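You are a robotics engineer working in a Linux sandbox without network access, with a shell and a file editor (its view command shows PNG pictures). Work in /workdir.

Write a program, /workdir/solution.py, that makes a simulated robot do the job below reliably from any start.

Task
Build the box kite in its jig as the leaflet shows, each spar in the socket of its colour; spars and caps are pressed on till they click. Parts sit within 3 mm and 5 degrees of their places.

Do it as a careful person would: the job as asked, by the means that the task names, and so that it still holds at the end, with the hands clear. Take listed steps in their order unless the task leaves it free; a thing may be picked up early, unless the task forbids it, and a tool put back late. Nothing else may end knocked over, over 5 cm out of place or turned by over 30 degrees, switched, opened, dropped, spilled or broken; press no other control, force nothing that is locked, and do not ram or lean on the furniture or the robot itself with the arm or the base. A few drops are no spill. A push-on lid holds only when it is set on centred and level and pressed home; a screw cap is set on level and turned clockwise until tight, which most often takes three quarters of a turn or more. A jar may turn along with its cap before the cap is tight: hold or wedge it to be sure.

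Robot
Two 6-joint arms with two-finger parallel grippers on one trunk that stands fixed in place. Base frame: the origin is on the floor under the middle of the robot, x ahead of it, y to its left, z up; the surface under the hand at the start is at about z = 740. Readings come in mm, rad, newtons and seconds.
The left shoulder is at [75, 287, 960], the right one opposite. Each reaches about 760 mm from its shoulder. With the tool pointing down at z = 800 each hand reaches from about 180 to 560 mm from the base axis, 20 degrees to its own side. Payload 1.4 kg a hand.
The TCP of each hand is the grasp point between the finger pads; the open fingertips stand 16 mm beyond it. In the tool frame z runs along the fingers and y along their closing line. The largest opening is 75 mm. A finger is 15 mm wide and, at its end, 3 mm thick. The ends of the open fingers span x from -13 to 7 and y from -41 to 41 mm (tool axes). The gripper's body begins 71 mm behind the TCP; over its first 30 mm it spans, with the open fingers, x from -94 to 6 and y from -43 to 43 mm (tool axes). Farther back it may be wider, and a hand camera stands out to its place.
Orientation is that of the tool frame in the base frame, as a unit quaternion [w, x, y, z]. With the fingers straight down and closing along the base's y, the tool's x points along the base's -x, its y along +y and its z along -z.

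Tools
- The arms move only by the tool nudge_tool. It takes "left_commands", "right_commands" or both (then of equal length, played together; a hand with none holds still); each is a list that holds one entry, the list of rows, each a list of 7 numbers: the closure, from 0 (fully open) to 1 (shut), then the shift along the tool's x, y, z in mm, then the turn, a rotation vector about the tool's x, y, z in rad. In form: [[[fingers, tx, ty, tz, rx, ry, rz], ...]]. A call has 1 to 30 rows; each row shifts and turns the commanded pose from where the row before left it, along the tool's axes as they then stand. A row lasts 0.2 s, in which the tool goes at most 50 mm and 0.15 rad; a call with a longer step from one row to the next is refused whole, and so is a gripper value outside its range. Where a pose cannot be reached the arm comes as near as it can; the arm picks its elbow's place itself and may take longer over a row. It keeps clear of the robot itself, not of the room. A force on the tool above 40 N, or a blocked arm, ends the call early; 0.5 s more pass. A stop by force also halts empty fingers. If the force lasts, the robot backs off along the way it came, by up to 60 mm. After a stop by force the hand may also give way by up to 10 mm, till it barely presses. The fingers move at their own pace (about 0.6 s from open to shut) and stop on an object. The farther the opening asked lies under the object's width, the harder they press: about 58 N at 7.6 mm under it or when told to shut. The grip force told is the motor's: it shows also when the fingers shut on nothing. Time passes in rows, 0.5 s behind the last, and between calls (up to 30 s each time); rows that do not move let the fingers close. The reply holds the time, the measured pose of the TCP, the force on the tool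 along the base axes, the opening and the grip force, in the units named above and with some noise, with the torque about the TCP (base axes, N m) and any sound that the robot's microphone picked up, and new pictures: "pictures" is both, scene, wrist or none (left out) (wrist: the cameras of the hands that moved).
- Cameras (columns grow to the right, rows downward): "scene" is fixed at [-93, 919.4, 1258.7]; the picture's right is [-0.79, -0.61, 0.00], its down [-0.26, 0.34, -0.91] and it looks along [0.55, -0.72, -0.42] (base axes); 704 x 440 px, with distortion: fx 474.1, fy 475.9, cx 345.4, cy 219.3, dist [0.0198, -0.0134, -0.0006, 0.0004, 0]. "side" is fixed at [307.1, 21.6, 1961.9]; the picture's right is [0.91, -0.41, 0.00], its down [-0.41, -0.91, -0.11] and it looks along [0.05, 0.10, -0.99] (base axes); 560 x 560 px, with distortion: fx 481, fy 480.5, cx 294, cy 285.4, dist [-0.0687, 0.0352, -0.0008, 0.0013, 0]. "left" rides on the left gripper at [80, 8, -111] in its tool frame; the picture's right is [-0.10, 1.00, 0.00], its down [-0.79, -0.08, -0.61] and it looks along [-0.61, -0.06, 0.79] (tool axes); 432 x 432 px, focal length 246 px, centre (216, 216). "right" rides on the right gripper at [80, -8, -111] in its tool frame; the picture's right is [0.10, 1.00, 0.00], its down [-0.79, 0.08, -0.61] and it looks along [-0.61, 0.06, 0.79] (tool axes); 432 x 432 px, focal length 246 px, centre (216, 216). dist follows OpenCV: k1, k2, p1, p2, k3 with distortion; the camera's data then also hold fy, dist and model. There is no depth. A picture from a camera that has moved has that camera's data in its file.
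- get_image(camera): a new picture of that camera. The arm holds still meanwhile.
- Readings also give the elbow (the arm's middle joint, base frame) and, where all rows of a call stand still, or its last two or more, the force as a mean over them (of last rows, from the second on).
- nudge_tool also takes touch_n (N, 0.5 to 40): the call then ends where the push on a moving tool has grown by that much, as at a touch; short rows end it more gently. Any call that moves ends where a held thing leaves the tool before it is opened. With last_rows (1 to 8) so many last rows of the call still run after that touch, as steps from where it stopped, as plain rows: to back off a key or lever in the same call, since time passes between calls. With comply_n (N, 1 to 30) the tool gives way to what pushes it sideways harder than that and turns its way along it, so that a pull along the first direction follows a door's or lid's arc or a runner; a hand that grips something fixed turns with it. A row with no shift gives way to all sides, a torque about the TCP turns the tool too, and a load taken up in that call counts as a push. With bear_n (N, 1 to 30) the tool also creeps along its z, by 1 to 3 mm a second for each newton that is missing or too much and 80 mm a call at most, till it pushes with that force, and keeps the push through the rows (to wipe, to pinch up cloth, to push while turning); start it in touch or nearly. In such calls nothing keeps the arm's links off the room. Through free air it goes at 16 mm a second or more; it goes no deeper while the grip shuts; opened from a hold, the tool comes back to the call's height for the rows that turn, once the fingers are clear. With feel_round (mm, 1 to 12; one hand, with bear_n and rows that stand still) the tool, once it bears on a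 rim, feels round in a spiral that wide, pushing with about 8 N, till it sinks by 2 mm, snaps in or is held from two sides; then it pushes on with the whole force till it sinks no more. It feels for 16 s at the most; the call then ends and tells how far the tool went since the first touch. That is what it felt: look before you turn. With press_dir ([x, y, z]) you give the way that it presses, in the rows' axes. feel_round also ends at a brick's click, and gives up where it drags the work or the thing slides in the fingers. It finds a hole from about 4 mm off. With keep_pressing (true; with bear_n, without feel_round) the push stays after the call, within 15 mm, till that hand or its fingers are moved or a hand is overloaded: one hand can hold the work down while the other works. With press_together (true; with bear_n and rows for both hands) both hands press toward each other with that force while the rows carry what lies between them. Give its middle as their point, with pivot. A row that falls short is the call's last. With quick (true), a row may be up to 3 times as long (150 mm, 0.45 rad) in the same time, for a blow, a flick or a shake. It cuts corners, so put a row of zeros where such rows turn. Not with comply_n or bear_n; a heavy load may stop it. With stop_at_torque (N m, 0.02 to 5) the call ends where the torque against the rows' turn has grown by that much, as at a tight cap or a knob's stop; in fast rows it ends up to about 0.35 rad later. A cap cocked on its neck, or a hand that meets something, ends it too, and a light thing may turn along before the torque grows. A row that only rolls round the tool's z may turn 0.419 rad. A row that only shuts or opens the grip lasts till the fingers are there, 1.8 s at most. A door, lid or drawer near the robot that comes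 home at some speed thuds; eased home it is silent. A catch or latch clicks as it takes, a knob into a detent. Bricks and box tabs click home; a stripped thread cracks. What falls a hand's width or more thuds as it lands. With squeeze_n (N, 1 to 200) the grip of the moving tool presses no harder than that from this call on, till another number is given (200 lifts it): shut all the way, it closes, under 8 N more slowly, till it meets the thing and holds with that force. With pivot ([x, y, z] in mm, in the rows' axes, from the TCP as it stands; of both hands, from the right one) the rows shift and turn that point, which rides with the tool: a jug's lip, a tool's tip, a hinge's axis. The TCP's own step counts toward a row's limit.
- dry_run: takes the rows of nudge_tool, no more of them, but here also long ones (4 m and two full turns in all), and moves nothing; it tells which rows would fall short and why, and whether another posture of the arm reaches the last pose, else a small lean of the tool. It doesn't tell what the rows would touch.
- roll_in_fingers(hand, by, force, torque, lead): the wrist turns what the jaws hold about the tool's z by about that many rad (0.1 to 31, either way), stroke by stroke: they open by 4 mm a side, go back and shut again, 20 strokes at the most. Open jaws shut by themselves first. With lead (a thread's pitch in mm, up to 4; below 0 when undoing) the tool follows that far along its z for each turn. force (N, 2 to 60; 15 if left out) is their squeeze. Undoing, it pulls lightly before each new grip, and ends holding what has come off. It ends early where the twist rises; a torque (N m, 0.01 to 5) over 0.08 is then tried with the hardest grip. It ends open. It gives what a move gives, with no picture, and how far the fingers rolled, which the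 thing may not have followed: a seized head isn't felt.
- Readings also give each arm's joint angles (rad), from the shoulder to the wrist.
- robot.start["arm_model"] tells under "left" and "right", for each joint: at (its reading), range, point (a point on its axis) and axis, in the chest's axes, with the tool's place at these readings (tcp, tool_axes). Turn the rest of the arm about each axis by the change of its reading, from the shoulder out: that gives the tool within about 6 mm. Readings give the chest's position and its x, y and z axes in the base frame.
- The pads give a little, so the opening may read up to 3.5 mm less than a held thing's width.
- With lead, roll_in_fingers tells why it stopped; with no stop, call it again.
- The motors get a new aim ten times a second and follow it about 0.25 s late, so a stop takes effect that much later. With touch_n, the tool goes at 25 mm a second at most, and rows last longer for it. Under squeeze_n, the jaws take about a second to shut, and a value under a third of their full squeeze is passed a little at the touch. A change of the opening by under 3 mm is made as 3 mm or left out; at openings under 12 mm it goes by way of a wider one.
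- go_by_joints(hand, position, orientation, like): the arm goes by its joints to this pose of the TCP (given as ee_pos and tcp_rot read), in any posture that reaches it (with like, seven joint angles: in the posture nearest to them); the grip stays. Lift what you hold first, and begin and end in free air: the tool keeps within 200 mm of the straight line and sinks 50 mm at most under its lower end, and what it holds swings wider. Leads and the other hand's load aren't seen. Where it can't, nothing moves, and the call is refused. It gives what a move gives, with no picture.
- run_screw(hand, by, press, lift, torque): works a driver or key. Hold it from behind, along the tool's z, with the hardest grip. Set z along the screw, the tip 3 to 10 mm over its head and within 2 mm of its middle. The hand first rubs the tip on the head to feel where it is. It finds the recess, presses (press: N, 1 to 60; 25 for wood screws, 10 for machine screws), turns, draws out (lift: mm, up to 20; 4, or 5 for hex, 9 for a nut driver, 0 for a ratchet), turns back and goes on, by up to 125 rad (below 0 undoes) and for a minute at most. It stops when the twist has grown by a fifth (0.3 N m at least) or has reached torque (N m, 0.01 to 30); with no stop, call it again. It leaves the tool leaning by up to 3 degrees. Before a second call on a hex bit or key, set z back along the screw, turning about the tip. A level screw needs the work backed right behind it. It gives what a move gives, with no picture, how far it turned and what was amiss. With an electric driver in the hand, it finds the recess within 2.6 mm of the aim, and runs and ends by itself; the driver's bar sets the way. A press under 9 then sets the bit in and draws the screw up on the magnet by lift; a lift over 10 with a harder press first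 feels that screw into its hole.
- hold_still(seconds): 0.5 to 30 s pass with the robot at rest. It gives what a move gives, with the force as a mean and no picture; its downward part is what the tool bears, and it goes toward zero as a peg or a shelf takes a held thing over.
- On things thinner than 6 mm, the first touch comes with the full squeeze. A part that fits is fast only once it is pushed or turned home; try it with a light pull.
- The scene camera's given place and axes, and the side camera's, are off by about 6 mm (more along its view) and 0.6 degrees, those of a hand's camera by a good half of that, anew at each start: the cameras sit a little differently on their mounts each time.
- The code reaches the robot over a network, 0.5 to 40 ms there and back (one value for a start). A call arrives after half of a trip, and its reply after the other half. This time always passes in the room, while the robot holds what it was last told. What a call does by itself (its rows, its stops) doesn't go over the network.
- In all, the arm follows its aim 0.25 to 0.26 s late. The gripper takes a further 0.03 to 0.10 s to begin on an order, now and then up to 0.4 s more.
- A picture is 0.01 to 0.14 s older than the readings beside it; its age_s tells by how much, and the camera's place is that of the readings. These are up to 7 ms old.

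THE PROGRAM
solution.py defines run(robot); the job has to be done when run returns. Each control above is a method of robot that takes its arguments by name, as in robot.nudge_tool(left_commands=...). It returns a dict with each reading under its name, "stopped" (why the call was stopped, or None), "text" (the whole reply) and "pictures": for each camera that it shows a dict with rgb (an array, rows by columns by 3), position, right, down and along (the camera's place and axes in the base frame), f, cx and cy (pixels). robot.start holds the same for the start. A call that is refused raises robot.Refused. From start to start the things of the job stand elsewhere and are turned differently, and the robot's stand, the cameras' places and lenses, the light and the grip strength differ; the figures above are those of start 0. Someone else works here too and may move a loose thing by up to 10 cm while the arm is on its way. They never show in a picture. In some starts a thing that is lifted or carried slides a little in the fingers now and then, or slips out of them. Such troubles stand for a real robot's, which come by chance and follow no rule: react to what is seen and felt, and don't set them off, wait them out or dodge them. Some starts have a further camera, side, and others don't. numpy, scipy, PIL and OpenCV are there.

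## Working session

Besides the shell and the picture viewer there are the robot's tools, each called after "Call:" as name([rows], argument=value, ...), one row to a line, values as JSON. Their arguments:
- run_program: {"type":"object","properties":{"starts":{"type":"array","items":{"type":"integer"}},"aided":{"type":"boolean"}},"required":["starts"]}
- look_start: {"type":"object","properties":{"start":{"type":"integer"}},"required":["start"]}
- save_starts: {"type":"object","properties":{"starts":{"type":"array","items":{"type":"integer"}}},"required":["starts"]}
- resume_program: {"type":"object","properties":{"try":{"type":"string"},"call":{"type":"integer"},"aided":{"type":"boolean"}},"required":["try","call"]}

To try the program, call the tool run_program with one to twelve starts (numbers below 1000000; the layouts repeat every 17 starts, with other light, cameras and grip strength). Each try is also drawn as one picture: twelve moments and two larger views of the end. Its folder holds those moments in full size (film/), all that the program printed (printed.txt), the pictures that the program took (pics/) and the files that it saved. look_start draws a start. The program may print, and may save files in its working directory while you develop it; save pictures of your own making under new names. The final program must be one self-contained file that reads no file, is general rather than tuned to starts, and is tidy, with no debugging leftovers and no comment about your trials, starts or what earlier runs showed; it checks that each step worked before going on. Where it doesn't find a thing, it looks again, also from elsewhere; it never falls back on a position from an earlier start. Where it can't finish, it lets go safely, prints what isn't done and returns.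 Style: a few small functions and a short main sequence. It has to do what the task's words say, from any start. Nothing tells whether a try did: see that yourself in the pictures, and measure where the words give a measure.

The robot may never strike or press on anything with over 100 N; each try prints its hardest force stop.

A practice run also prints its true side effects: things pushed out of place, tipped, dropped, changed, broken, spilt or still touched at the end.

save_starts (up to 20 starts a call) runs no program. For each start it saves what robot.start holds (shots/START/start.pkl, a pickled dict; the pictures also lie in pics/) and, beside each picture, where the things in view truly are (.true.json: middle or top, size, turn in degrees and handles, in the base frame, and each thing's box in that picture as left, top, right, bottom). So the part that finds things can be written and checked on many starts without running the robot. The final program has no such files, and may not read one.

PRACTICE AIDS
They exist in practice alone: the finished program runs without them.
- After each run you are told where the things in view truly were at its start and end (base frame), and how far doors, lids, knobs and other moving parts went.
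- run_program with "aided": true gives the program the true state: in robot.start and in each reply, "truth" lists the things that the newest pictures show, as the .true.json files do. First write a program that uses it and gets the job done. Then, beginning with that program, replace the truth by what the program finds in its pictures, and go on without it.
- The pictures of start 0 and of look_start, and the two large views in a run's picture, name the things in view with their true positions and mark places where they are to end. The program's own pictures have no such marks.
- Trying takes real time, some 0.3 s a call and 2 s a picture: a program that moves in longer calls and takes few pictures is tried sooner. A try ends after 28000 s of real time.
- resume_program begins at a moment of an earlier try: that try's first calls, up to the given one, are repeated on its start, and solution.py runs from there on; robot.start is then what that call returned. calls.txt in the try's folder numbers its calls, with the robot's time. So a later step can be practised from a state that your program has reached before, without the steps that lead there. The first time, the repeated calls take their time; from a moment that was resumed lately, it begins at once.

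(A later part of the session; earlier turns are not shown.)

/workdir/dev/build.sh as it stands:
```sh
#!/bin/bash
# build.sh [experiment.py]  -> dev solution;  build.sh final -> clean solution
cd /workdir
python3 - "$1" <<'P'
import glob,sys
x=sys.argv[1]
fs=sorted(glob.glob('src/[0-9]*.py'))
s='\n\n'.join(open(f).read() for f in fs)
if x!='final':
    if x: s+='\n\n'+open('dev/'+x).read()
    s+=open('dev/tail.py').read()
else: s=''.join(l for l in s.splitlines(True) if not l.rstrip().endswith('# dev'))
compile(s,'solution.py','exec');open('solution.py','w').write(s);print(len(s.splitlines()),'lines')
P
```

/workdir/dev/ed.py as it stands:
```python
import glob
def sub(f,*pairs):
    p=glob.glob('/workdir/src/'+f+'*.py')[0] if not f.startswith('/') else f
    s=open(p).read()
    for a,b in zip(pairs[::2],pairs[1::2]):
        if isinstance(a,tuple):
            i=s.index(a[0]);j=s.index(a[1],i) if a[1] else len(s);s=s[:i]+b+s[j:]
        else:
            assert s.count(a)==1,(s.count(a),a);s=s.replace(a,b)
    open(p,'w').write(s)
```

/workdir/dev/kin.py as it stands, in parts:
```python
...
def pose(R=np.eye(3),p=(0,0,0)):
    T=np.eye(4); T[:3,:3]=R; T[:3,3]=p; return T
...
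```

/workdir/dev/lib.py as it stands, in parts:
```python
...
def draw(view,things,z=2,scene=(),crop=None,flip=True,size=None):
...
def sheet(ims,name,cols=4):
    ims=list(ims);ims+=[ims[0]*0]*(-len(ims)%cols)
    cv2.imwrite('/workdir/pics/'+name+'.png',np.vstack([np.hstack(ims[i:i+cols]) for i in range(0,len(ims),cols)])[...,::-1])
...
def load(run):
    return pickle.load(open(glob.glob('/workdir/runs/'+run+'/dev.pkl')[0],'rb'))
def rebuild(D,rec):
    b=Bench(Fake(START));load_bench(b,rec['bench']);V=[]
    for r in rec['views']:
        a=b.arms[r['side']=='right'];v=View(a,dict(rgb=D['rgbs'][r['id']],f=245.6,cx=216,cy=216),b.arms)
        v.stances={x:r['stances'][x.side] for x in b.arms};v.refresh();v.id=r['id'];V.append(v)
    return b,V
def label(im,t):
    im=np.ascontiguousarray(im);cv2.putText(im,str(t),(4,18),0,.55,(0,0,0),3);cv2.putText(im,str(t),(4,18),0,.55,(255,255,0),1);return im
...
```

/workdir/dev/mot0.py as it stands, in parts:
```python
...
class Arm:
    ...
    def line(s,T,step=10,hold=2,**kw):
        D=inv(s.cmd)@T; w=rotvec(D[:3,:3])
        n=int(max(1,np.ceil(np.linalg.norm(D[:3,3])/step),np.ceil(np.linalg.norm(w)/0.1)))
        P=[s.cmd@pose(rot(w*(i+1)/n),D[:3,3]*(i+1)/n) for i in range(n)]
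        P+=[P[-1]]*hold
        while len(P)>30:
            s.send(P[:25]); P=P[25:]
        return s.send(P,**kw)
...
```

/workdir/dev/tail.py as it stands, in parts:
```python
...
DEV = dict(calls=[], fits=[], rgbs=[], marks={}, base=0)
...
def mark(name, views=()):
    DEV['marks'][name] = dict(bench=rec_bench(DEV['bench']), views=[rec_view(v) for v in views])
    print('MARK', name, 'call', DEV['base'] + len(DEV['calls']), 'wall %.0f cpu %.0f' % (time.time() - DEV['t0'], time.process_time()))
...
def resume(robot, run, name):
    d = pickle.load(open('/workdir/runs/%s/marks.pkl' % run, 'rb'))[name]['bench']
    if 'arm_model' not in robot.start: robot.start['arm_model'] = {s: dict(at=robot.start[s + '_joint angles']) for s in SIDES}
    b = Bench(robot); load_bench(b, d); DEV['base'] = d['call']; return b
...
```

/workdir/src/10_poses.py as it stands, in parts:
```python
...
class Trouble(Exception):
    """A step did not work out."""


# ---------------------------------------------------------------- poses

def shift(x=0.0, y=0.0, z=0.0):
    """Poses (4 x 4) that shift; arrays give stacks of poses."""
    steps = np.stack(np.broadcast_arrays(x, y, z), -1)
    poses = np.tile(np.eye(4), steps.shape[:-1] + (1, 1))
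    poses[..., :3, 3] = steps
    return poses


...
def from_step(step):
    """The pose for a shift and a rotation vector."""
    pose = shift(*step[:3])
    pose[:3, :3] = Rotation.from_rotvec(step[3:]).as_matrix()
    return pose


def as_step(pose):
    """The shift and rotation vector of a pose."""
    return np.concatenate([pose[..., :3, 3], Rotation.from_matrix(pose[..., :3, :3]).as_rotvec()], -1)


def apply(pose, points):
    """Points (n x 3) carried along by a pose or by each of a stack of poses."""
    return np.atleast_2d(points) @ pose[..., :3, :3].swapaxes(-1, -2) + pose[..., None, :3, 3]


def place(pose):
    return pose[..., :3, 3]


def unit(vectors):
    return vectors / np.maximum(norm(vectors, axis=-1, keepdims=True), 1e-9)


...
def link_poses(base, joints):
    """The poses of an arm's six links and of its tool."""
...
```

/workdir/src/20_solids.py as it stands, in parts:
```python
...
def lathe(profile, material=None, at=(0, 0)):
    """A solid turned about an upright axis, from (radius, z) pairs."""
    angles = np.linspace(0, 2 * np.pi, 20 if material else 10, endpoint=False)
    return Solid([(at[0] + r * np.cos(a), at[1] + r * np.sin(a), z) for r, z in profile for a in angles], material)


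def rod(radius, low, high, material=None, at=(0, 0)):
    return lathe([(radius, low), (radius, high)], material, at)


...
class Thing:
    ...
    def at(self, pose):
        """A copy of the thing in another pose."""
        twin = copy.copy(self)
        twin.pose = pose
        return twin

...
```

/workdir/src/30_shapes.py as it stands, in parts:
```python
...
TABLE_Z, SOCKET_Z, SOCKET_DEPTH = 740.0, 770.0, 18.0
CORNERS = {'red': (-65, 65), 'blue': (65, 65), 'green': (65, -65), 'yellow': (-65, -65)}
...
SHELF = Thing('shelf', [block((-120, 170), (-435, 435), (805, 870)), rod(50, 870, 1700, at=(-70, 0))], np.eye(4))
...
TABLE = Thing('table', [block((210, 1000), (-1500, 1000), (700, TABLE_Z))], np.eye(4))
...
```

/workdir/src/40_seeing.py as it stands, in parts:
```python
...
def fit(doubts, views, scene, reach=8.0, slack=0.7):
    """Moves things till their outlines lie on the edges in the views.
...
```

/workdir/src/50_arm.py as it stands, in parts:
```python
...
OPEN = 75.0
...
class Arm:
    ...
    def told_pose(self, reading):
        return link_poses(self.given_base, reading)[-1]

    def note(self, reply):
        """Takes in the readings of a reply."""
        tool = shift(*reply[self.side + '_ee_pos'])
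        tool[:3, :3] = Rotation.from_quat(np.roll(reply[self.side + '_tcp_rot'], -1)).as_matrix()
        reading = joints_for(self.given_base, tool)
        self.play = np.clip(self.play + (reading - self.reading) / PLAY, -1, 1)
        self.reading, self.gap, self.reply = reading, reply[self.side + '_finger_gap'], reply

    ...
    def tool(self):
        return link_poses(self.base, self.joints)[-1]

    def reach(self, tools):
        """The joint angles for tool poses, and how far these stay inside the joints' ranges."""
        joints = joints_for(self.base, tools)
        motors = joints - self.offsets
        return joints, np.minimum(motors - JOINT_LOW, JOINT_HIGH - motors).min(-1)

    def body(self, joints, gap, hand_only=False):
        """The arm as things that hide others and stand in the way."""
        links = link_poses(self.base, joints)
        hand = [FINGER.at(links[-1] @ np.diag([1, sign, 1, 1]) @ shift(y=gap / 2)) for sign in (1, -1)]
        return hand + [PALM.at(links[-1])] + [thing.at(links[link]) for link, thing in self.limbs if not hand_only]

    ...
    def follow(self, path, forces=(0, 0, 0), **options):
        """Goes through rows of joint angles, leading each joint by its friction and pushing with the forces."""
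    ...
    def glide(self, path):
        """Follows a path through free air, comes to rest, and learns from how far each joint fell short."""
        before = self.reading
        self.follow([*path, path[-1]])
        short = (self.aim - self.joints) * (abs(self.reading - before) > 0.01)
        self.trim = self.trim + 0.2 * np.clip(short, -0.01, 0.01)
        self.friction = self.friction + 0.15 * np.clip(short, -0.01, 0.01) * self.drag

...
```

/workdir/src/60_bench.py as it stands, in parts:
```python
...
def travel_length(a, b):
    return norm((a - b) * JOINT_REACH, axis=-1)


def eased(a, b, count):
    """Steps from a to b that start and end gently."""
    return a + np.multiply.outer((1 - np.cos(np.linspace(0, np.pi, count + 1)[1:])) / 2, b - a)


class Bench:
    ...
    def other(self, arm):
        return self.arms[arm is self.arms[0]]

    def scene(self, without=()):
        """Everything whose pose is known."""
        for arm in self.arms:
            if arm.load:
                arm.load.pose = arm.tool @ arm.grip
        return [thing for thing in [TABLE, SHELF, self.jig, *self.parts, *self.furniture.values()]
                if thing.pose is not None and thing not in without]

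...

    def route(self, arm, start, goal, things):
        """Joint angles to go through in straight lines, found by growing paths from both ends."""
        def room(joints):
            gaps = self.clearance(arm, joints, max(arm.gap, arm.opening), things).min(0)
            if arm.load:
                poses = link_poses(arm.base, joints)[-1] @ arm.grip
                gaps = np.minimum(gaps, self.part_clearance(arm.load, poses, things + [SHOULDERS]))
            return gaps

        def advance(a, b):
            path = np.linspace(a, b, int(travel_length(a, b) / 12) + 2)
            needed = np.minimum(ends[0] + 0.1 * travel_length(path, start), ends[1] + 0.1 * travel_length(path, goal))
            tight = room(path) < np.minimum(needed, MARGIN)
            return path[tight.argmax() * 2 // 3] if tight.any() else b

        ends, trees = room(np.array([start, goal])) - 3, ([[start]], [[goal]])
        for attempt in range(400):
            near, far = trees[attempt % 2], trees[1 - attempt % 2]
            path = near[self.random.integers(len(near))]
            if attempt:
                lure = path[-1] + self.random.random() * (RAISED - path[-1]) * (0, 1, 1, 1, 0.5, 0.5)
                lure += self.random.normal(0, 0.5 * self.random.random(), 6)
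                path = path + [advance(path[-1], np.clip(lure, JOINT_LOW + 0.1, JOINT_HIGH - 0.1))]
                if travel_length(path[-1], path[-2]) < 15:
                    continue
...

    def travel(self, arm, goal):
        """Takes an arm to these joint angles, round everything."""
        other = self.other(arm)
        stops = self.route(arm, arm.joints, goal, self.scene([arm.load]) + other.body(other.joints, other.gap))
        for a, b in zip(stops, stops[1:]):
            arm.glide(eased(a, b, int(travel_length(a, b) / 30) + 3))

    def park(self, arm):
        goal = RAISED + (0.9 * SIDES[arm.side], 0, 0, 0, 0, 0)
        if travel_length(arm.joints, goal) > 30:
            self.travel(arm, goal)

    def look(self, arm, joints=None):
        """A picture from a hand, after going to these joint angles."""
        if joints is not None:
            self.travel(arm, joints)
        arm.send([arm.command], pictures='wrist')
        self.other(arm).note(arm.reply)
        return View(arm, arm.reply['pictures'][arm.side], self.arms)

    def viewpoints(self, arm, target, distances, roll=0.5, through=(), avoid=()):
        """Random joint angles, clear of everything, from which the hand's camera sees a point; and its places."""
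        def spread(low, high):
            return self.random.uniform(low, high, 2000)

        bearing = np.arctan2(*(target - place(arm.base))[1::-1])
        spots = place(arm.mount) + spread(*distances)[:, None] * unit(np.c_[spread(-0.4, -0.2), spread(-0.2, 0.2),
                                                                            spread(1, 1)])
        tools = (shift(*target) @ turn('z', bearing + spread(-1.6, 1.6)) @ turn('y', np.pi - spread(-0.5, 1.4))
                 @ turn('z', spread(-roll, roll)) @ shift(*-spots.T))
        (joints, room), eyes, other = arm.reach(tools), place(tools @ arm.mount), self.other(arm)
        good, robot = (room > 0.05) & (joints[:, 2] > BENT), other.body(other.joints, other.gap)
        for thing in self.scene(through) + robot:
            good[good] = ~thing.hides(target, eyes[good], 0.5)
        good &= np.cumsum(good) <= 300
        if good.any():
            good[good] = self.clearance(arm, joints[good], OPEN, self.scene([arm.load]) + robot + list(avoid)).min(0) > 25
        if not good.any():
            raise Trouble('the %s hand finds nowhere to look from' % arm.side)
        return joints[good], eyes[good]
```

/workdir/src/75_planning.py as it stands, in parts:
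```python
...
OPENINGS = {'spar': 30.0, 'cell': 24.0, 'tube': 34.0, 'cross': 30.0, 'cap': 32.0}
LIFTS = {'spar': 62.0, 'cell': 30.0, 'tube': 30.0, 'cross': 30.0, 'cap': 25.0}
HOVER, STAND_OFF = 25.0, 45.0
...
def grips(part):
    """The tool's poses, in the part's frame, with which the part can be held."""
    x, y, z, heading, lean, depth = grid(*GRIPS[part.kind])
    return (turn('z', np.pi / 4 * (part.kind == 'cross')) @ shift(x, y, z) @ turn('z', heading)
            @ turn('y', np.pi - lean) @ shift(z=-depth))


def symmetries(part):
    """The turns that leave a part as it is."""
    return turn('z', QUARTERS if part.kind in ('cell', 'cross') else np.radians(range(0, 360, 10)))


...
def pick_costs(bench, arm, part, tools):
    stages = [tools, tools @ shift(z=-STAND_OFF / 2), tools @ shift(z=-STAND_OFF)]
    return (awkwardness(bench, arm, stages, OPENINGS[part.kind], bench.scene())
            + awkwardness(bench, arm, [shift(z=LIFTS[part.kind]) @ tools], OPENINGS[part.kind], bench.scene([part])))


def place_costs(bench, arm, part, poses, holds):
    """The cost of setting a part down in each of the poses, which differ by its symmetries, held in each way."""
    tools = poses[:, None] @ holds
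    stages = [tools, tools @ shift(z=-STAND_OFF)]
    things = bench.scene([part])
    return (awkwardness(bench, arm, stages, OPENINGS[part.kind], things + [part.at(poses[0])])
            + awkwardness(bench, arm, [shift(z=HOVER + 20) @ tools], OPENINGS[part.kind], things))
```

```bash
cd /workdir/dev; python3 - <<'E'
from ed import sub
sub('50','    def send(self','''    def line(self, goal, step):
        """Joint angles that take the tool straight to a pose, in steps of about so many mm."""
        start = link_poses(self.base, self.aim)[-1]
        move = as_step(inv(start) @ goal)
        count = int((norm(move[:3]) + 150 * norm(move[3:])) / step) + 2
        joints, room = self.reach(np.array([start @ from_step(part) for part in eased(0, move, count)]))
        if room.min() < -0.02:
            raise Trouble('the %s arm does not reach that far' % self.side)
        return joints

    def move(self, goal, step=8.0):
        self.glide(self.line(goal, step))

    def fingers(self, opening, **options):
        self.opening = opening
        self.send([self.command] * 3, **options)

    def send(self''')
sub('60',("def eased","class Bench"),"")
sub('10',"def grid(",'''def eased(a, b, count):
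    """Steps from a to b that start and end gently."""
    return a + np.multiply.outer((1 - np.cos(np.linspace(0, np.pi, count + 1)[1:])) / 2, b - a)


def grid(''')
E
cat > xh.py <<'E'
def lean_of(T): return np.degrees(np.arccos(-T[2,2])).round()
def st(T): return (as_step(T)*[1,1,1,57.3,57.3,57.3]).round(1)
def plan(b,part,seat,extra=lambda H:0,arms=None):
    H=grips(part);S=symmetries(part);best=[]
    for a in arms or b.arms:
        pk=pick_costs(b,a,part,part.pose@S[:,None]@H);ok=np.isfinite(pk.min(0))
        if not ok.any(): continue
        pl=place_costs(b,a,part,seat@S,H[ok]);c=pk.min(0)[ok]+pl.min(0)+extra(H[ok]);k=c.argmin()
        best.append((c[k],a,S[pk[:,ok][:,k].argmin()],H[ok][k],S[pl[:,k].argmin()]))
    c,a,s,h,s2=min(best,key=lambda x:x[0]);print('plan',part.name,round(c,2),a.side,place(h),lean_of(h));part.pose=part.pose@s
    return a,h,s2
def pick(b,a,part,h,**o):
    b.park(b.other(a));a.opening=OPENINGS[part.kind]
    v=b.look(a,a.reach(part.pose@h@shift(z=-STAND_OFF))[0]);p0=part.pose
    fit([(part,shift(*part.middle),(2,2,1,.01,.01,.01))],[v],b.scene(),reach=6);print('relook',st(inv(p0)@part.pose),part.support,part.sighted)
    a.move(part.pose@h,5);print('at',st(inv(part.pose@h)@a.tool));a.fingers(0,**o);print('gap',a.gap,a.reply[a.side+'_finger_force'],st(inv(part.pose@h)@a.tool))
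    a.load,a.grip=part,inv(a.tool)@part.pose;a.move(shift(z=LIFTS[part.kind])@a.tool)
def watch(b,a,point,target,through):
    o=b.other(a);o.opening=OPEN;part=a.load
    J,E=b.viewpoints(o,point,(190,280),through=through);d=unit(E-point)*(1,1,0);s=abs(np.cross(d[:,None],d)[...,2])-travel_length(J,o.joints)[:,None]/3000-travel_length(J[:,None],J)/3000
    V=[b.look(o,J[k]) for k in np.unravel_index(s.argmax(),s.shape)]+[b.look(a)]
    return V
def measure(b,a,V,target,name=''):
    part=a.load;sc=b.scene([target]);t=target.at(target.pose);g0=a.grip
    fit([(part,a.tool,(2,1,2,.01,.03,.01)),(t,t.pose,(1,1,1,.002,.002,.004))],V,sc+[t],reach=10,slack=1.0)
    print('measure',name,'grip',st(inv(a.tool)@part.pose@inv(g0)),round(part.support,2),part.sighted,'target',st(inv(target.pose)@t.pose),round(t.support,2),'rel',st(inv(t.pose)@part.pose)[:3])
    a.grip=inv(a.tool)@part.pose;return t.pose
def show(a,goal,tag):
    r=a.reply;print(tag,(place(a.tool)-place(goal)).round(1),st(inv(goal)@a.tool)[3:],r[a.side+'_wrist_force'],r.get(a.side+'_mean force'),a.gap)
E
cat xh.py > x4.py; cat >> x4.py <<'E'
def run(robot):
    b=resume(robot,'017_start0','cal2')
    for part in [b.parts[1]]:
        rel=shift(*CORNERS[part.colour],-SOCKET_DEPTH)
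        a,h,s=plan(b,part,b.jig.pose@rel,lambda H:np.arccos(-H[:,2,2]));pick(b,a,part,h)
        seat=b.jig.pose@rel@s
        b.travel(a,a.reach(shift(z=45)@seat@inv(a.grip))[0]);a.move(shift(z=28)@seat@inv(a.grip),4)
        V=watch(b,a,place(seat)+(0,0,24),b.jig,[part]);seat=measure(b,a,V,b.jig)@rel@s
        a.move(shift(z=22)@seat@inv(a.grip),2);seat=measure(b,a,[b.look(b.other(a)),b.look(a)],b.jig)@rel@s
        goal=seat@inv(a.grip);mark('hover')
        for z in (16,10,5,0): a.follow(a.line(shift(z=z)@goal,2));show(a,goal,z)
        measure(b,a,[b.look(b.other(a))],b.jig);q=a.aim;f0=0
        for f in (4,8,12,16,20,24):
            a.follow([q]*5,np.outer(np.minimum(np.linspace(f0,f+2,5),f),(0,0,-1)));f0=f;show(a,goal,'F%d'%f)
        b.look(b.other(a));a.follow([q]*8,np.outer(np.linspace(f0,0,8),(0,0,-1)));show(a,goal,'F0')
        measure(b,a,[b.look(b.other(a))],b.jig)
        a.fingers(25);a.load=None;a.move(a.tool@shift(z=-45));mark('one',[b.look(b.other(a))])
E
./build.sh x4.py
```

```text
1150 lines
```

Call:
resume_program(try="017_start0", call=82, aided=true)

```text
start 0: the program ran to its end; ended at 287 s after 12 calls; force stops 0; side effects: bk blue is still touched; picture: runs/018_start0/film.png
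truly, at the start (base frame, mm): spacer tube middle [444.0, -102.0, 778.0], turned -95.0 degrees; spacer tube middle [441.0, -145.0, 778.0], turned -95.0 degrees; spacer tube middle [437.0, -189.0, 778.0], turned -95.0 degrees; spacer tube middle [434.0, -233.0, 778.0], turned -95.0 degrees; red sail cell middle [329.0, 305.0, 777.0], turned -99.0 degrees; yellow sail cell middle [519.0, 346.0, 777.0], turned -92.0 degrees; head cross middle [321.0, 513.0, 748.0], turned 114.0 degrees; red long spar middle [572.0, -100.0, 876.0], turned -66.0 degrees; end cap middle [261.0, 37.0, 748.0], turned 165.0 degrees; yellow long spar middle [608.0, -181.0, 876.0], turned -66.0 degrees; end cap middle [298.0, 88.0, 748.0], turned 56.0 degrees; green long spar middle [554.0, -60.0, 876.0], turned -66.0 degrees; end cap middle [366.0, -19.0, 749.0], turned 63.0 degrees; blue long spar middle [590.0, -140.0, 876.0], turned -66.0 degrees; end cap middle [258.0, 141.0, 749.0], turned 45.0 degrees; red rung middle [326.0, -448.0, 782.0], turned -90.0 degrees
truly, at the end (base frame, mm): spacer tube middle [444.0, -102.0, 778.0], turned -95.0 degrees; spacer tube middle [441.0, -145.0, 778.0], turned -95.0 degrees; spacer tube middle [437.0, -189.0, 778.0], turned -95.0 degrees; spacer tube middle [434.0, -233.0, 778.0], turned -95.0 degrees; red sail cell middle [329.0, 305.0, 777.0], turned -99.0 degrees; yellow sail cell middle [519.0, 346.0, 777.0], turned -92.0 degrees; head cross middle [321.0, 513.0, 748.0], turned 114.0 degrees; red long spar middle [571.0, -99.0, 876.0], turned -66.0 degrees; end cap middle [261.0, 37.0, 748.0], turned 165.0 degrees; yellow long spar middle [607.0, -179.0, 876.0], turned -66.0 degrees; end cap middle [298.0, 88.0, 748.0], turned 56.0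 degrees; green long spar middle [554.0, -60.0, 876.0], turned -66.0 degrees; end cap middle [366.0, -19.0, 749.0], turned 63.0 degrees; blue long spar middle [482.0, 176.0, 910.0], turned -40.0 degrees; end cap middle [258.0, 141.0, 749.0], turned 45.0 degrees; foot cross middle [420.0, 115.0, 759.0], turned -90.0 degrees
plan blue spar 1.24 right [ -3.46   0.   222.  ] 60.0
relook [ 0.9  0.6 -1.1  0.1  0.1 -0. ] 0.8189362985150819 148
at [ 1.5 -0.3 -0.7 -0.2  0.1  0.1]
gap 4.7 57.7 [ 0.8 -0.7  0.2  0.1  0.   0.2]
Traceback (most recent call last):
  File "solution.py", line 1147, in run
    try: _run(Spy(robot))
         ~~~~^^^^^^^^^^^^
  File "solution.py", line 1083, in run
    V=watch(b,a,place(seat)+(0,0,24),b.jig,[part]);seat=measure(b,a,V,b.jig)@rel@s
  File "solution.py", line 1067, in watch
    V=[b.look(o,J[k]) for k in np.unravel_index(s.argmax(),s.shape)]+[b.look(a)]
       ~~~~~~^^^^^^^^
  File "solution.py", line 783, in look
    self.travel(arm, joints)
    ~~~~~~~~~~~^^^^^^^^^^^^^
  File "solution.py", line 771, in travel
    stops = self.route(arm, arm.joints, goal, self.scene([arm.load]) + other.body(other.joints, other.gap))
  File "solution.py", line 766, in route
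    raise Trouble('the %s arm finds no free way' % arm.side)
<run_path>.Trouble: the left arm finds no free way
MARK end call 94 wall 52 cpu 22
```

View /workdir/runs/018_start0/film.png

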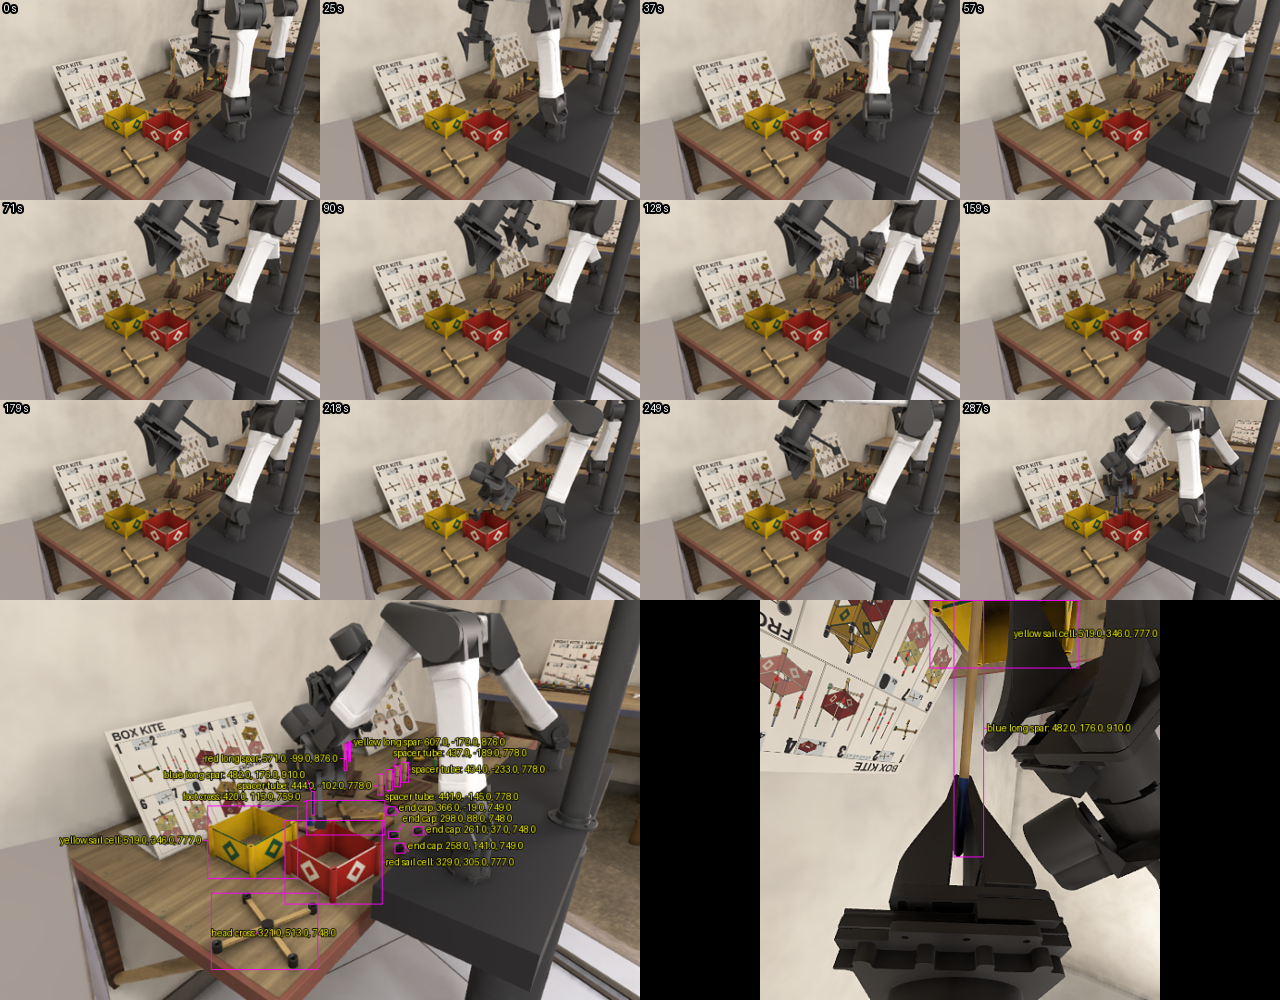

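```bash
cd /workdir; ls runs/018_start0 runs/018_start0/film; cd dev; cat > c15.py <<'E'
from lib import *
D=load('018_start0');b,V=rebuild(D,D['marks']['end']);o,a=b.arms
pt=apply(b.jig.pose,(65,65,6))[0];t=time.time()
J,E=b.viewpoints(o,pt,(190,280),through=[a.load]);print(len(J),time.time()-t)
d=unit(E-pt)*(1,1,0);s=abs(np.cross(d[:,None],d)[...,2])-travel_length(J,o.joints)[:,None]/3000-travel_length(J[:,None],J)/3000
for k in list(np.unravel_index(s.argmax(),s.shape))+list(range(8)):
    t=time.time()
    try: r=len(b.route(o,o.joints,J[k],b.scene()+a.body(a.joints,a.gap)))
    except Trouble: r=None
    print(J[k],E[k],place(link_poses(o.base,J[k])[-1]),r,round(time.time()-t,1))
E
python3 c15.py
```

```text
runs/018_start0:
calls.txt
dev.pkl
film
film.png
marks.pkl
pics
printed.txt
solution.py

runs/018_start0/film:
00_0s.png
01_25s.png
02_37s.png
03_57s.png
04_71s.png
05_90s.png
06_128s.png
07_159s.png
08_179s.png
09_218s.png
10_249s.png
11_287s.png
21 0.25833868980407715
[-0.03  0.27  2.26 -0.09 -0.6  -0.53] [348.34 319.41 862.04] [441.53 212.46 857.64] 2 0.0
[-0.66  0.17  2.41 -0.08  0.73  1.18] [264.34  66.34 859.86] [386.32 138.84 857.25] 4 3.3
[ 0.2   0.31  2.12  0.54 -0.96 -1.58] [384.73 400.94 865.22] [405.54 260.59 868.86] 2 0.0
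[ 0.22  0.42  1.99  0.47 -0.94 -1.14] [377.89 403.11 858.64] [436.03 273.81 865.13] 2 0.0
[ 0.07  0.44  1.67  0.85 -0.71 -1.19] [409.42 382.65 933.36] [449.95 249.46 905.79] 2 0.0
[ 0.12  0.95  0.98  1.36 -0.79 -1.44] [483.3  407.07 892.07] [502.12 267.79 872.33] 3 0.2
[ 0.11  0.33  1.97  0.68 -0.73 -1.28] [369.05 393.29 897.68] [406.57 258.68 872.9 ] 2 0.0
[ 0.12  0.5   1.78  0.78 -0.77 -1.53] [427.72 402.09 883.91] [443.3  262.74 861.97] 2 0.0
[-0.36 -0.03  2.6  -0.27 -0.02 -0.01] [241.75 235.37 872.31] [370.52 176.73 861.3 ] 2 0.0
[ 0.19  0.25  2.06  0.35 -0.78 -0.83] [352.44 392.37 898.2 ] [437.16 278.61 893.46] 2 0.0
```

```bash
cd /workdir/dev; python3 - <<'E'
from ed import sub
sub('10','''    """A step did not work out."""
''','''    """A step did not work out."""


class NoWay(Trouble):
    """No free way was found, and nothing has moved."""
''')
sub('60',"def route(self, arm, start, goal, things):","def route(self, arm, start, goal, things, patience):","range(400)","range(patience)","raise Trouble('the %s arm finds no free","raise NoWay('the %s arm finds no free","raise Trouble('the %s hand finds nowhere","raise NoWay('the %s hand finds nowhere",
"def travel(self, arm, goal):","def travel(self, arm, goal, patience=400):","        stops = self.route(arm, arm.joints, goal, self.scene([arm.load]) + other.body(other.joints, other.gap))","""        things = self.scene([arm.load]) + other.body(other.joints, other.gap)
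        stops = self.route(arm, arm.joints, goal, things, patience)""","high, 2000)","high, 4000)",
"        return joints[good], eyes[good]\n",'''        return joints[good], eyes[good]

    def observe(self, arm, point, count, distances, through=(), others=()):
        """Pictures of a point, from directions that differ from each other and from those of other views."""
        joints, eyes = self.viewpoints(arm, point, distances, 0.9, through)
        merit, views = -norm(eyes - point, axis=1) / 400, []
        for _ in range(count + 5):
            sines = [norm(np.cross(unit(eyes - point), unit(place(view.camera) - point)), axis=1)
                     for view in [*others, *views]]
            worth = merit - travel_length(joints, arm.joints) / 2500 + (np.min(sines, 0) if sines else 0)
            goal = joints[worth.argmax()]
            try:
                self.travel(arm, goal, patience=40)
                views.append(self.look(arm))
            except NoWay:
                merit -= travel_length(joints, goal) < 350
            if len(views) == count:
                break
        return views
''')
sub('/workdir/dev/xh.py',("    J,E=b.viewpoints","def measure"),"    V=[b.look(a)];return V+b.observe(o,point,2,(200,340),through,V)\n")
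E
./build.sh x4.py
```

```text
1173 lines
```

Call:
resume_program(try="017_start0", call=82, aided=true)

```text
start 0: the program ran to its end; ended at 336 s after 31 calls; force stops 0; side effects: bk blue is still touched; picture: runs/019_start0/film.png
truly, at the start (base frame, mm): spacer tube middle [444.0, -102.0, 778.0], turned -95.0 degrees; spacer tube middle [441.0, -145.0, 778.0], turned -95.0 degrees; spacer tube middle [437.0, -189.0, 778.0], turned -95.0 degrees; spacer tube middle [434.0, -233.0, 778.0], turned -95.0 degrees; red sail cell middle [329.0, 305.0, 777.0], turned -99.0 degrees; yellow sail cell middle [519.0, 346.0, 777.0], turned -92.0 degrees; head cross middle [321.0, 513.0, 748.0], turned 114.0 degrees; red long spar middle [572.0, -100.0, 876.0], turned -66.0 degrees; end cap middle [261.0, 37.0, 748.0], turned 165.0 degrees; yellow long spar middle [608.0, -181.0, 876.0], turned -66.0 degrees; end cap middle [298.0, 88.0, 748.0], turned 56.0 degrees; green long spar middle [554.0, -60.0, 876.0], turned -66.0 degrees; end cap middle [366.0, -19.0, 749.0], turned 63.0 degrees; blue long spar middle [590.0, -140.0, 876.0], turned -66.0 degrees; end cap middle [258.0, 141.0, 749.0], turned 45.0 degrees; red rung middle [326.0, -448.0, 782.0], turned -90.0 degrees
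truly, at the end (base frame, mm): spacer tube middle [444.0, -102.0, 778.0], turned -95.0 degrees; spacer tube middle [441.0, -145.0, 778.0], turned -95.0 degrees; spacer tube middle [437.0, -189.0, 778.0], turned -95.0 degrees; spacer tube middle [434.0, -233.0, 778.0], turned -95.0 degrees; red sail cell middle [329.0, 305.0, 777.0], turned -99.0 degrees; yellow sail cell middle [519.0, 346.0, 777.0], turned -92.0 degrees; head cross middle [321.0, 513.0, 748.0], turned 114.0 degrees; red long spar middle [572.0, -100.0, 876.0], turned -66.0 degrees; end cap middle [261.0, 37.0, 748.0], turned 165.0 degrees; yellow long spar middle [608.0, -180.0, 876.0], turned -66.0 degrees; end cap middle [298.0, 88.0, 748.0], turned 56.0 degrees; green long spar middle [554.0, -60.0, 876.0], turned -66.0 degrees; end cap middle [366.0, -19.0, 749.0], turned 63.0 degrees; blue long spar middle [484.0, 179.0, 881.0], turned -41.0 degrees; end cap middle [258.0, 141.0, 749.0], turned 45.0 degrees; foot cross middle [419.0, 114.0, 759.0], turned -90.0 degrees
plan blue spar 1.24 right [ -3.46   0.   222.  ] 60.0
relook [ 1.4  0.5 -1.2  0.   0.2 -0. ] 0.8306521759362656 147
at [-0.   0.1 -0.  -0.  -0.2  0. ]
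gap 4.3 58.6 [-2.  -0.2  0.7  0.1 -0.5  0. ]
measure  grip [-0.2  0.1 -3.5  0.  -0.5 -0.2] 0.58 404 target [ 0.5  0.3 -0.6 -0.   0.   0. ] 0.71 rel [64.8 64.6 10.8]
measure  grip [ 0.4 -0.5  2.6 -0.1  0.  -0. ] 0.63 279 target [-0.3  0.5  0.  -0.  -0.   0.1] 0.71 rel [65.2 64.3  0.9]
MARK hover call 103 wall 81 cpu 17
16 [ 2.   1.7 14. ] [ 0.1 -0.1  0.2] [6.1, 4.3, 1.9] None 4.3
10 [ 1.8  1.8 13.7] [ 0.1 -0.7 -0. ] [5.4, 4.2, 1.9] None 4.3
5 [2.  1.8 8.3] [ 0.2 -0.7 -0. ] [3.9, 3.5, 1.0] None 4.7
0 [1.3 1.4 1.3] [ 0.1 -0.6  0. ] [5.5, 4.1, 1.5] None 4.7
measure  grip [-2.3 -0.9 -1.3  0.2  0.3 -0.6] 0.77 162 target [-0.9 -0.3 -0.2 -0.  -0.   0.1] 0.7 rel [ 70.5  66.4 -13.9]
F4 [ 0.4  0.6 -1.9] [ 0.2 -0.1  0.1] [4.9, 3.8, 5.2] None 4.7
F8 [ 0.   0.3 -3.7] [0.4 0.3 0.1] [1.9, 1.8, 8.6] None 4.7
F12 [-0.7 -0.9 -5.9] [0.5 0.8 0.2] [0.1, -1.0, 11.2] None 4.7
  [112] heard: snap
F16 [-1.  -1.8 -8.5] [0.6 1.1 0.2] [0.0, -0.8, 13.2] None 4.7
  [113] right hand out of reach, approached as far as the arm can: row 3 (row 3: the arm would meet the other arm; short by 9.0 mm and 0.035 rad)
STOP None  [0.792, 0.827, 0.0, 1.023, 0.319, 1.353, -0.143]
right_elbow: [210.0, -148.1, 1138.9]
right hand out of reach, approached as far as the arm can: row 3 (row 3: the arm would meet the other arm; short by 9.0 mm and 0.035 rad)
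right joints allow a turn about the tool's z of: [0.524, 0.0]
chest position: [-0.2, -0.1, 959.9]
chest axes: [[1.0, 0.0, 0.0003], [0.0, 1.0, 0.0001], [-0.0003, -0.0001, 1.0]]
Traceback (most recent call last):
  File "solution.py", line 1170, in run
    try: _run(Spy(robot))
         ~~~~^^^^^^^^^^^^
  File "solution.py", line 1112, in run
    a.follow([q]*5,np.outer(np.minimum(np.linspace(f0,f+2,5),f),(0,0,-1)));f0=f;show(a,goal,'F%d'%f)
    ~~~~~~~~^^^^^^^^^^^^^^^^^^^^^^^^^^^^^^^^^^^^^^^^^^^^^^^^^^^^^^^^^^^^^^
  File "solution.py", line 639, in follow
    return self.send(self.told_pose(np.clip(commands, JOINT_LOW, JOINT_HIGH)), **options)
           ~~~~~~~~~^^^^^^^^^^^^^^^^^^^^^^^^^^^^^^^^^^^^^^^^^^^^^^^^^^^^^^^^^^^^^^^^^^^^^
  File "solution.py", line 681, in send
    raise Trouble('the %s arm was stopped' % self.side)
<run_path>.Trouble: the right arm was stopped
MARK end call 113 wall 101 cpu 18
```

```bash
cd /workdir/dev; cat > vf.py <<'E'
# vf.py run who [indices] : sheet of fits
from lib import *
D=load(sys.argv[1]);F=[f for f in D['fits'] if f['who'] in sys.argv[2].split(',')]
idx=[int(i) for i in sys.argv[3].split(',')] if len(sys.argv)>3 else [];w=int(sys.argv[4]) if len(sys.argv)>4 else 432
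if not idx: print([(i,f['bench']['call'],f['doubts'][0][0],round(float(f['out'][0][1]),2)) for i,f in enumerate(F)])
ims=[]
for i in idx:
    f=F[i];b,V=rebuild(D,f)
    def get(k): return b.parts[k] if isinstance(k,int) else next(t for t in [b.jig,TABLE,SHELF,*b.parts,*b.furniture.values()] if t.name==k)
    T=[get(d[0]).at(o[0]) for d,o in zip(f['doubts'],f['out'])];sc=[t for t in b.scene() if t.name not in [x.name for x in T]]+T
    for v in V: ims.append(label(draw(v,T,scene=sc,size=600,crop=None if w==432 else (apply(T[0].pose,(0,0,min(30,T[0].high[2]/2)))[0],w)),'%d %s %.2f'%(i,v.arm.side,f['out'][0][1])))
if ims: sheet(ims[:9],'c1',min(3,len(ims)))
E
python3 vf.py 019_start0 measure 0,1,2 240
```

```text
(no output)
```

View /workdir/pics/c1.png

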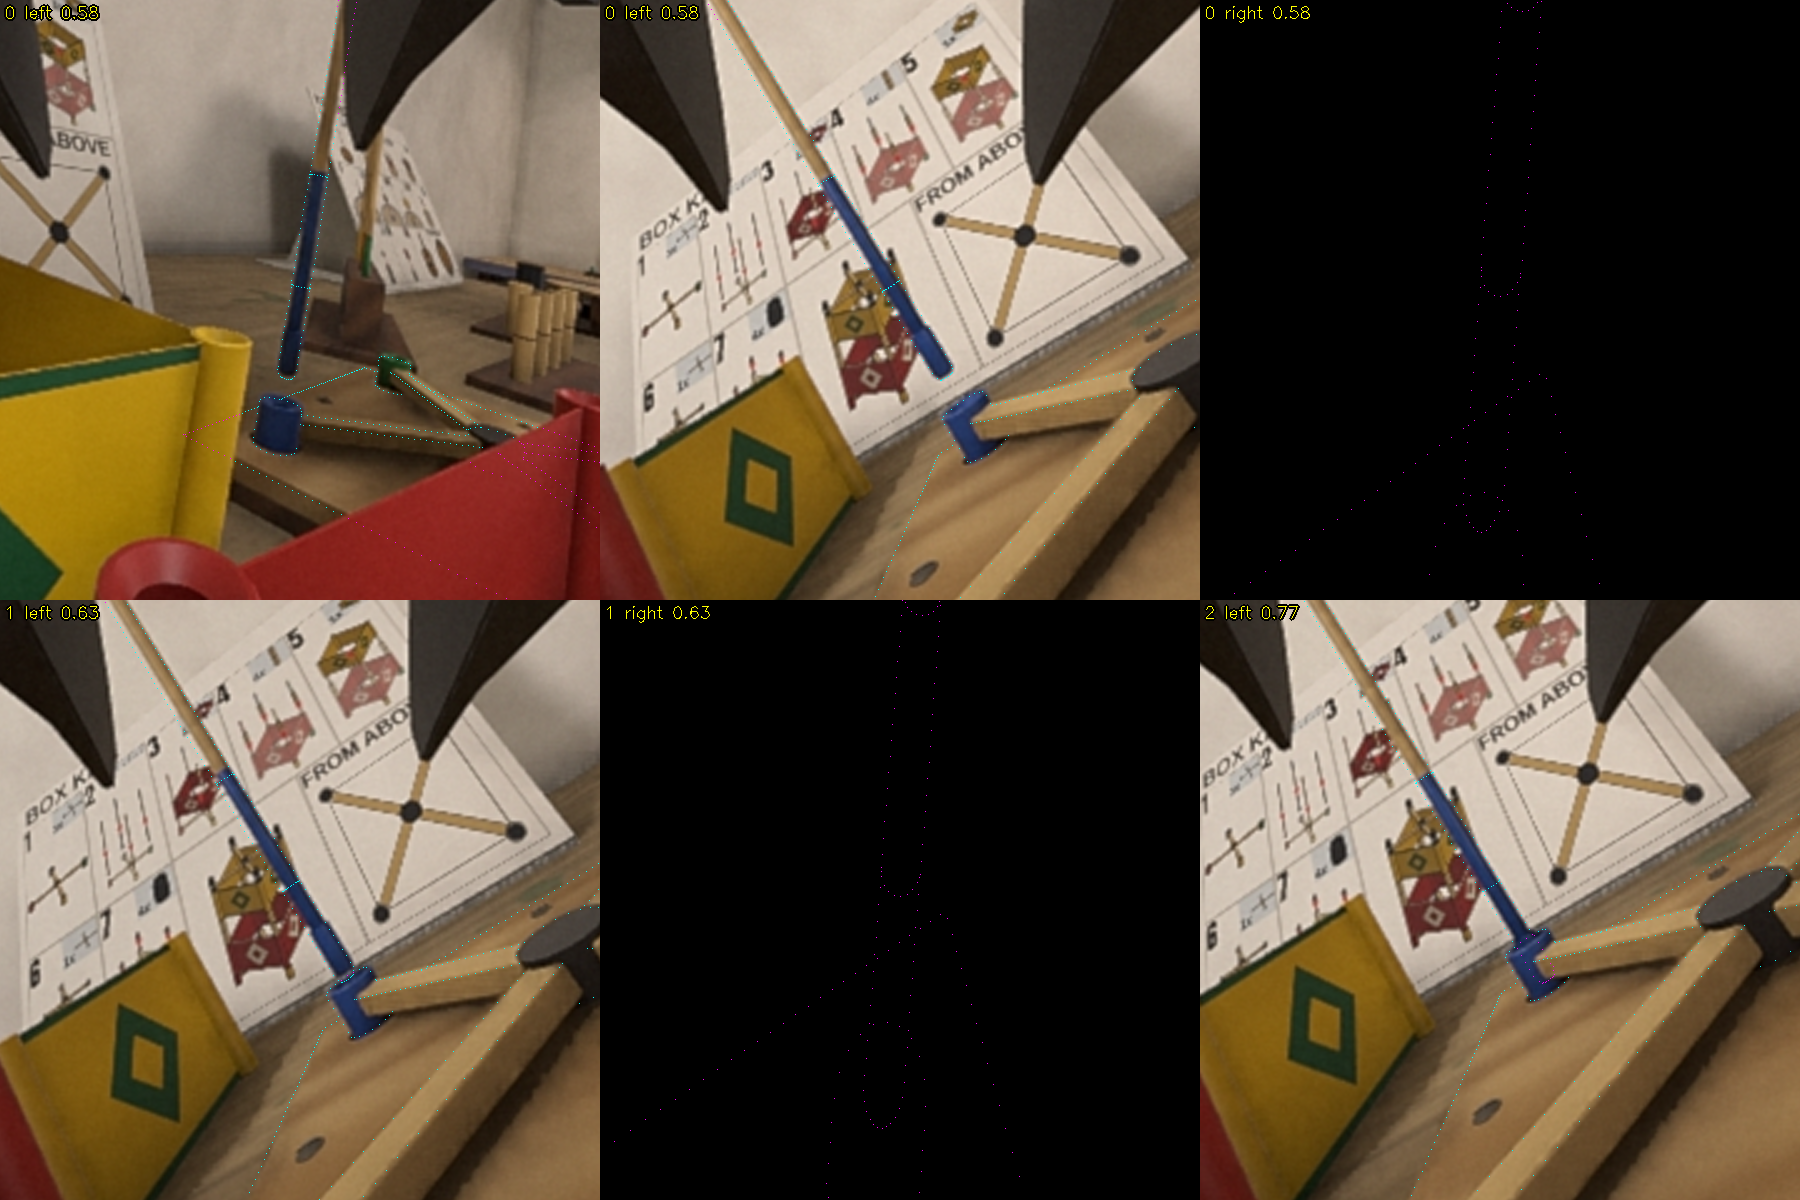

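```bash
cd /workdir/dev; python3 - <<'E'
from ed import sub
sub('30',("    return [lathe([(2.5, 0)","\n\ndef cell_solids"),'''    return [lathe([(3, 0), (4.1, 1.5), (4.1, 18)], colour), rod(3.7, 10, 79, colour), rod(3.6, 79, 209, 'pale'),
            rod(3.7, 209, 253, colour), lathe([(3.6, 253), (3.6, 255), (2.5, 257)], 'pale')]
''',"770.0, 18.0","770.0, 17.5")
sub('50',("    def glide(self","    def line("),'''    def glide(self, path, gain=0.35):
        """Follows a path through free air, comes to rest, and learns from how far each joint fell short."""
        before = self.joints
        self.follow([*path, path[-1]])
        short = gain * np.clip(self.aim - self.joints, -0.01, 0.01) * (abs(self.aim - before) > 0.001)
        self.trim, self.friction = self.trim + 0.55 * short, self.friction + 0.45 * short * self.drag
        self.aim = self.joints

''',"""    def move(self, goal, step=8.0):
        self.glide(self.line(goal, step))
""",'''    def move(self, goal, step=8.0):
        self.glide(self.line(goal, step))

    def home_in(self, goal, points=(0, 0, 0)):
        """Goes straight to a pose in ever shorter moves, till these points of the tool are on that line."""
        start = self.tool
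        way, move = unit(place(goal) - place(start)), as_step(inv(start) @ goal)
        for share in (0.4, 0.65, 0.8, 0.9, 0.96, 1, 1, 1):
            self.glide(self.line(shift(*(share - 1) * norm(move[:3]) * way) @ goal, 3.0), gain=0.8)
            off = norm(np.cross(apply(self.tool, points) - apply(goal, points), way), axis=1).max()
            print('%.1f' % off, end=' ')  # dev
            if share > 0.7 and off < 0.7:
                break
''',"""                self.command, self.aim = self.told_pose(self.reading), self.joints
""","""                self.rest()
""","    def send(self",'''    def rest(self):
        """Tells the arm to stay where it is, so that its command is known again."""
        self.command = self.told_pose(self.reading)
        turned = np.roll(Rotation.from_matrix(self.command[:3, :3]).as_quat(), 1)
        self.note(self.robot.go_by_joints(hand=self.side, position=place(self.command).tolist(), orientation=turned.tolist(),
                                          like=self.reply[self.side + '_joint angles']))
        self.aim, self.drag = self.joints, np.zeros(6)

    def send(self''')
E
cat >> xh.py <<'E'
def press(a):
    q=a.aim;ok=False
    for f in range(4,33,4):
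        t=a.follow([q]*4,np.outer(f-np.array([3,2,1,0]),(0,0,-1)))
        if 'snap' in t or 'click' in t: ok=True;break
    print('press',f,ok,a.reply[a.side+'_wrist_force'],(place(a.tool)-place(link_poses(a.base,q)[-1])).round(1))
    a.follow([q]*8,np.outer(np.linspace(f,1,9)[1:],(0,0,-1)));return ok
def tr(word): print([(t['name'][:6],t['centre'],t.get('tilt')) for t in DEV.get('truth',[]) if word in t['name']])
E
cat xh.py > x4.py; cat >> x4.py <<'E'
def run(robot):
    b=resume(robot,'017_start0','cal2')
    for part in [b.parts[k] for k in (1,0,2,3)]:
        rel=shift(*CORNERS[part.colour],-SOCKET_DEPTH)
        a,h,s=plan(b,part,b.jig.pose@rel,lambda H:np.arccos(-H[:,2,2]));pick(b,a,part,h)
        seat=b.jig.pose@rel@s
        b.travel(a,a.reach(shift(z=50)@seat@inv(a.grip))[0]);a.move(shift(z=35)@seat@inv(a.grip),4)
        V=watch(b,a,place(seat)+(0,0,26),b.jig,[part]);seat=measure(b,a,V,b.jig)@rel@s
        goal=seat@inv(a.grip);a.move(shift(z=32)@goal,2);a.home_in(shift(z=20)@goal,place(a.grip))
        a.follow(a.line(goal,2));show(a,goal,'in');b.park(b.other(a));press(a)
        a.fingers(25);a.load=None;part.pose=b.jig.pose@rel;a.move(a.tool@shift(z=-45));b.look(a);tr('spar')
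    mark('spars')
    b.park(a);print(a.trim*1000,a.friction*1000);r=a.reading;a.rest();print((a.reading-r)*1000,a.reply['text'][-300:])
    for k in range(4):
        b.observe(a,place(b.jig.pose)+(0,0,200),1,(200,400));print(a.trim*1000,a.friction*1000);b.park(a)
E
./build.sh x4.py
```

```text
1196 lines
```

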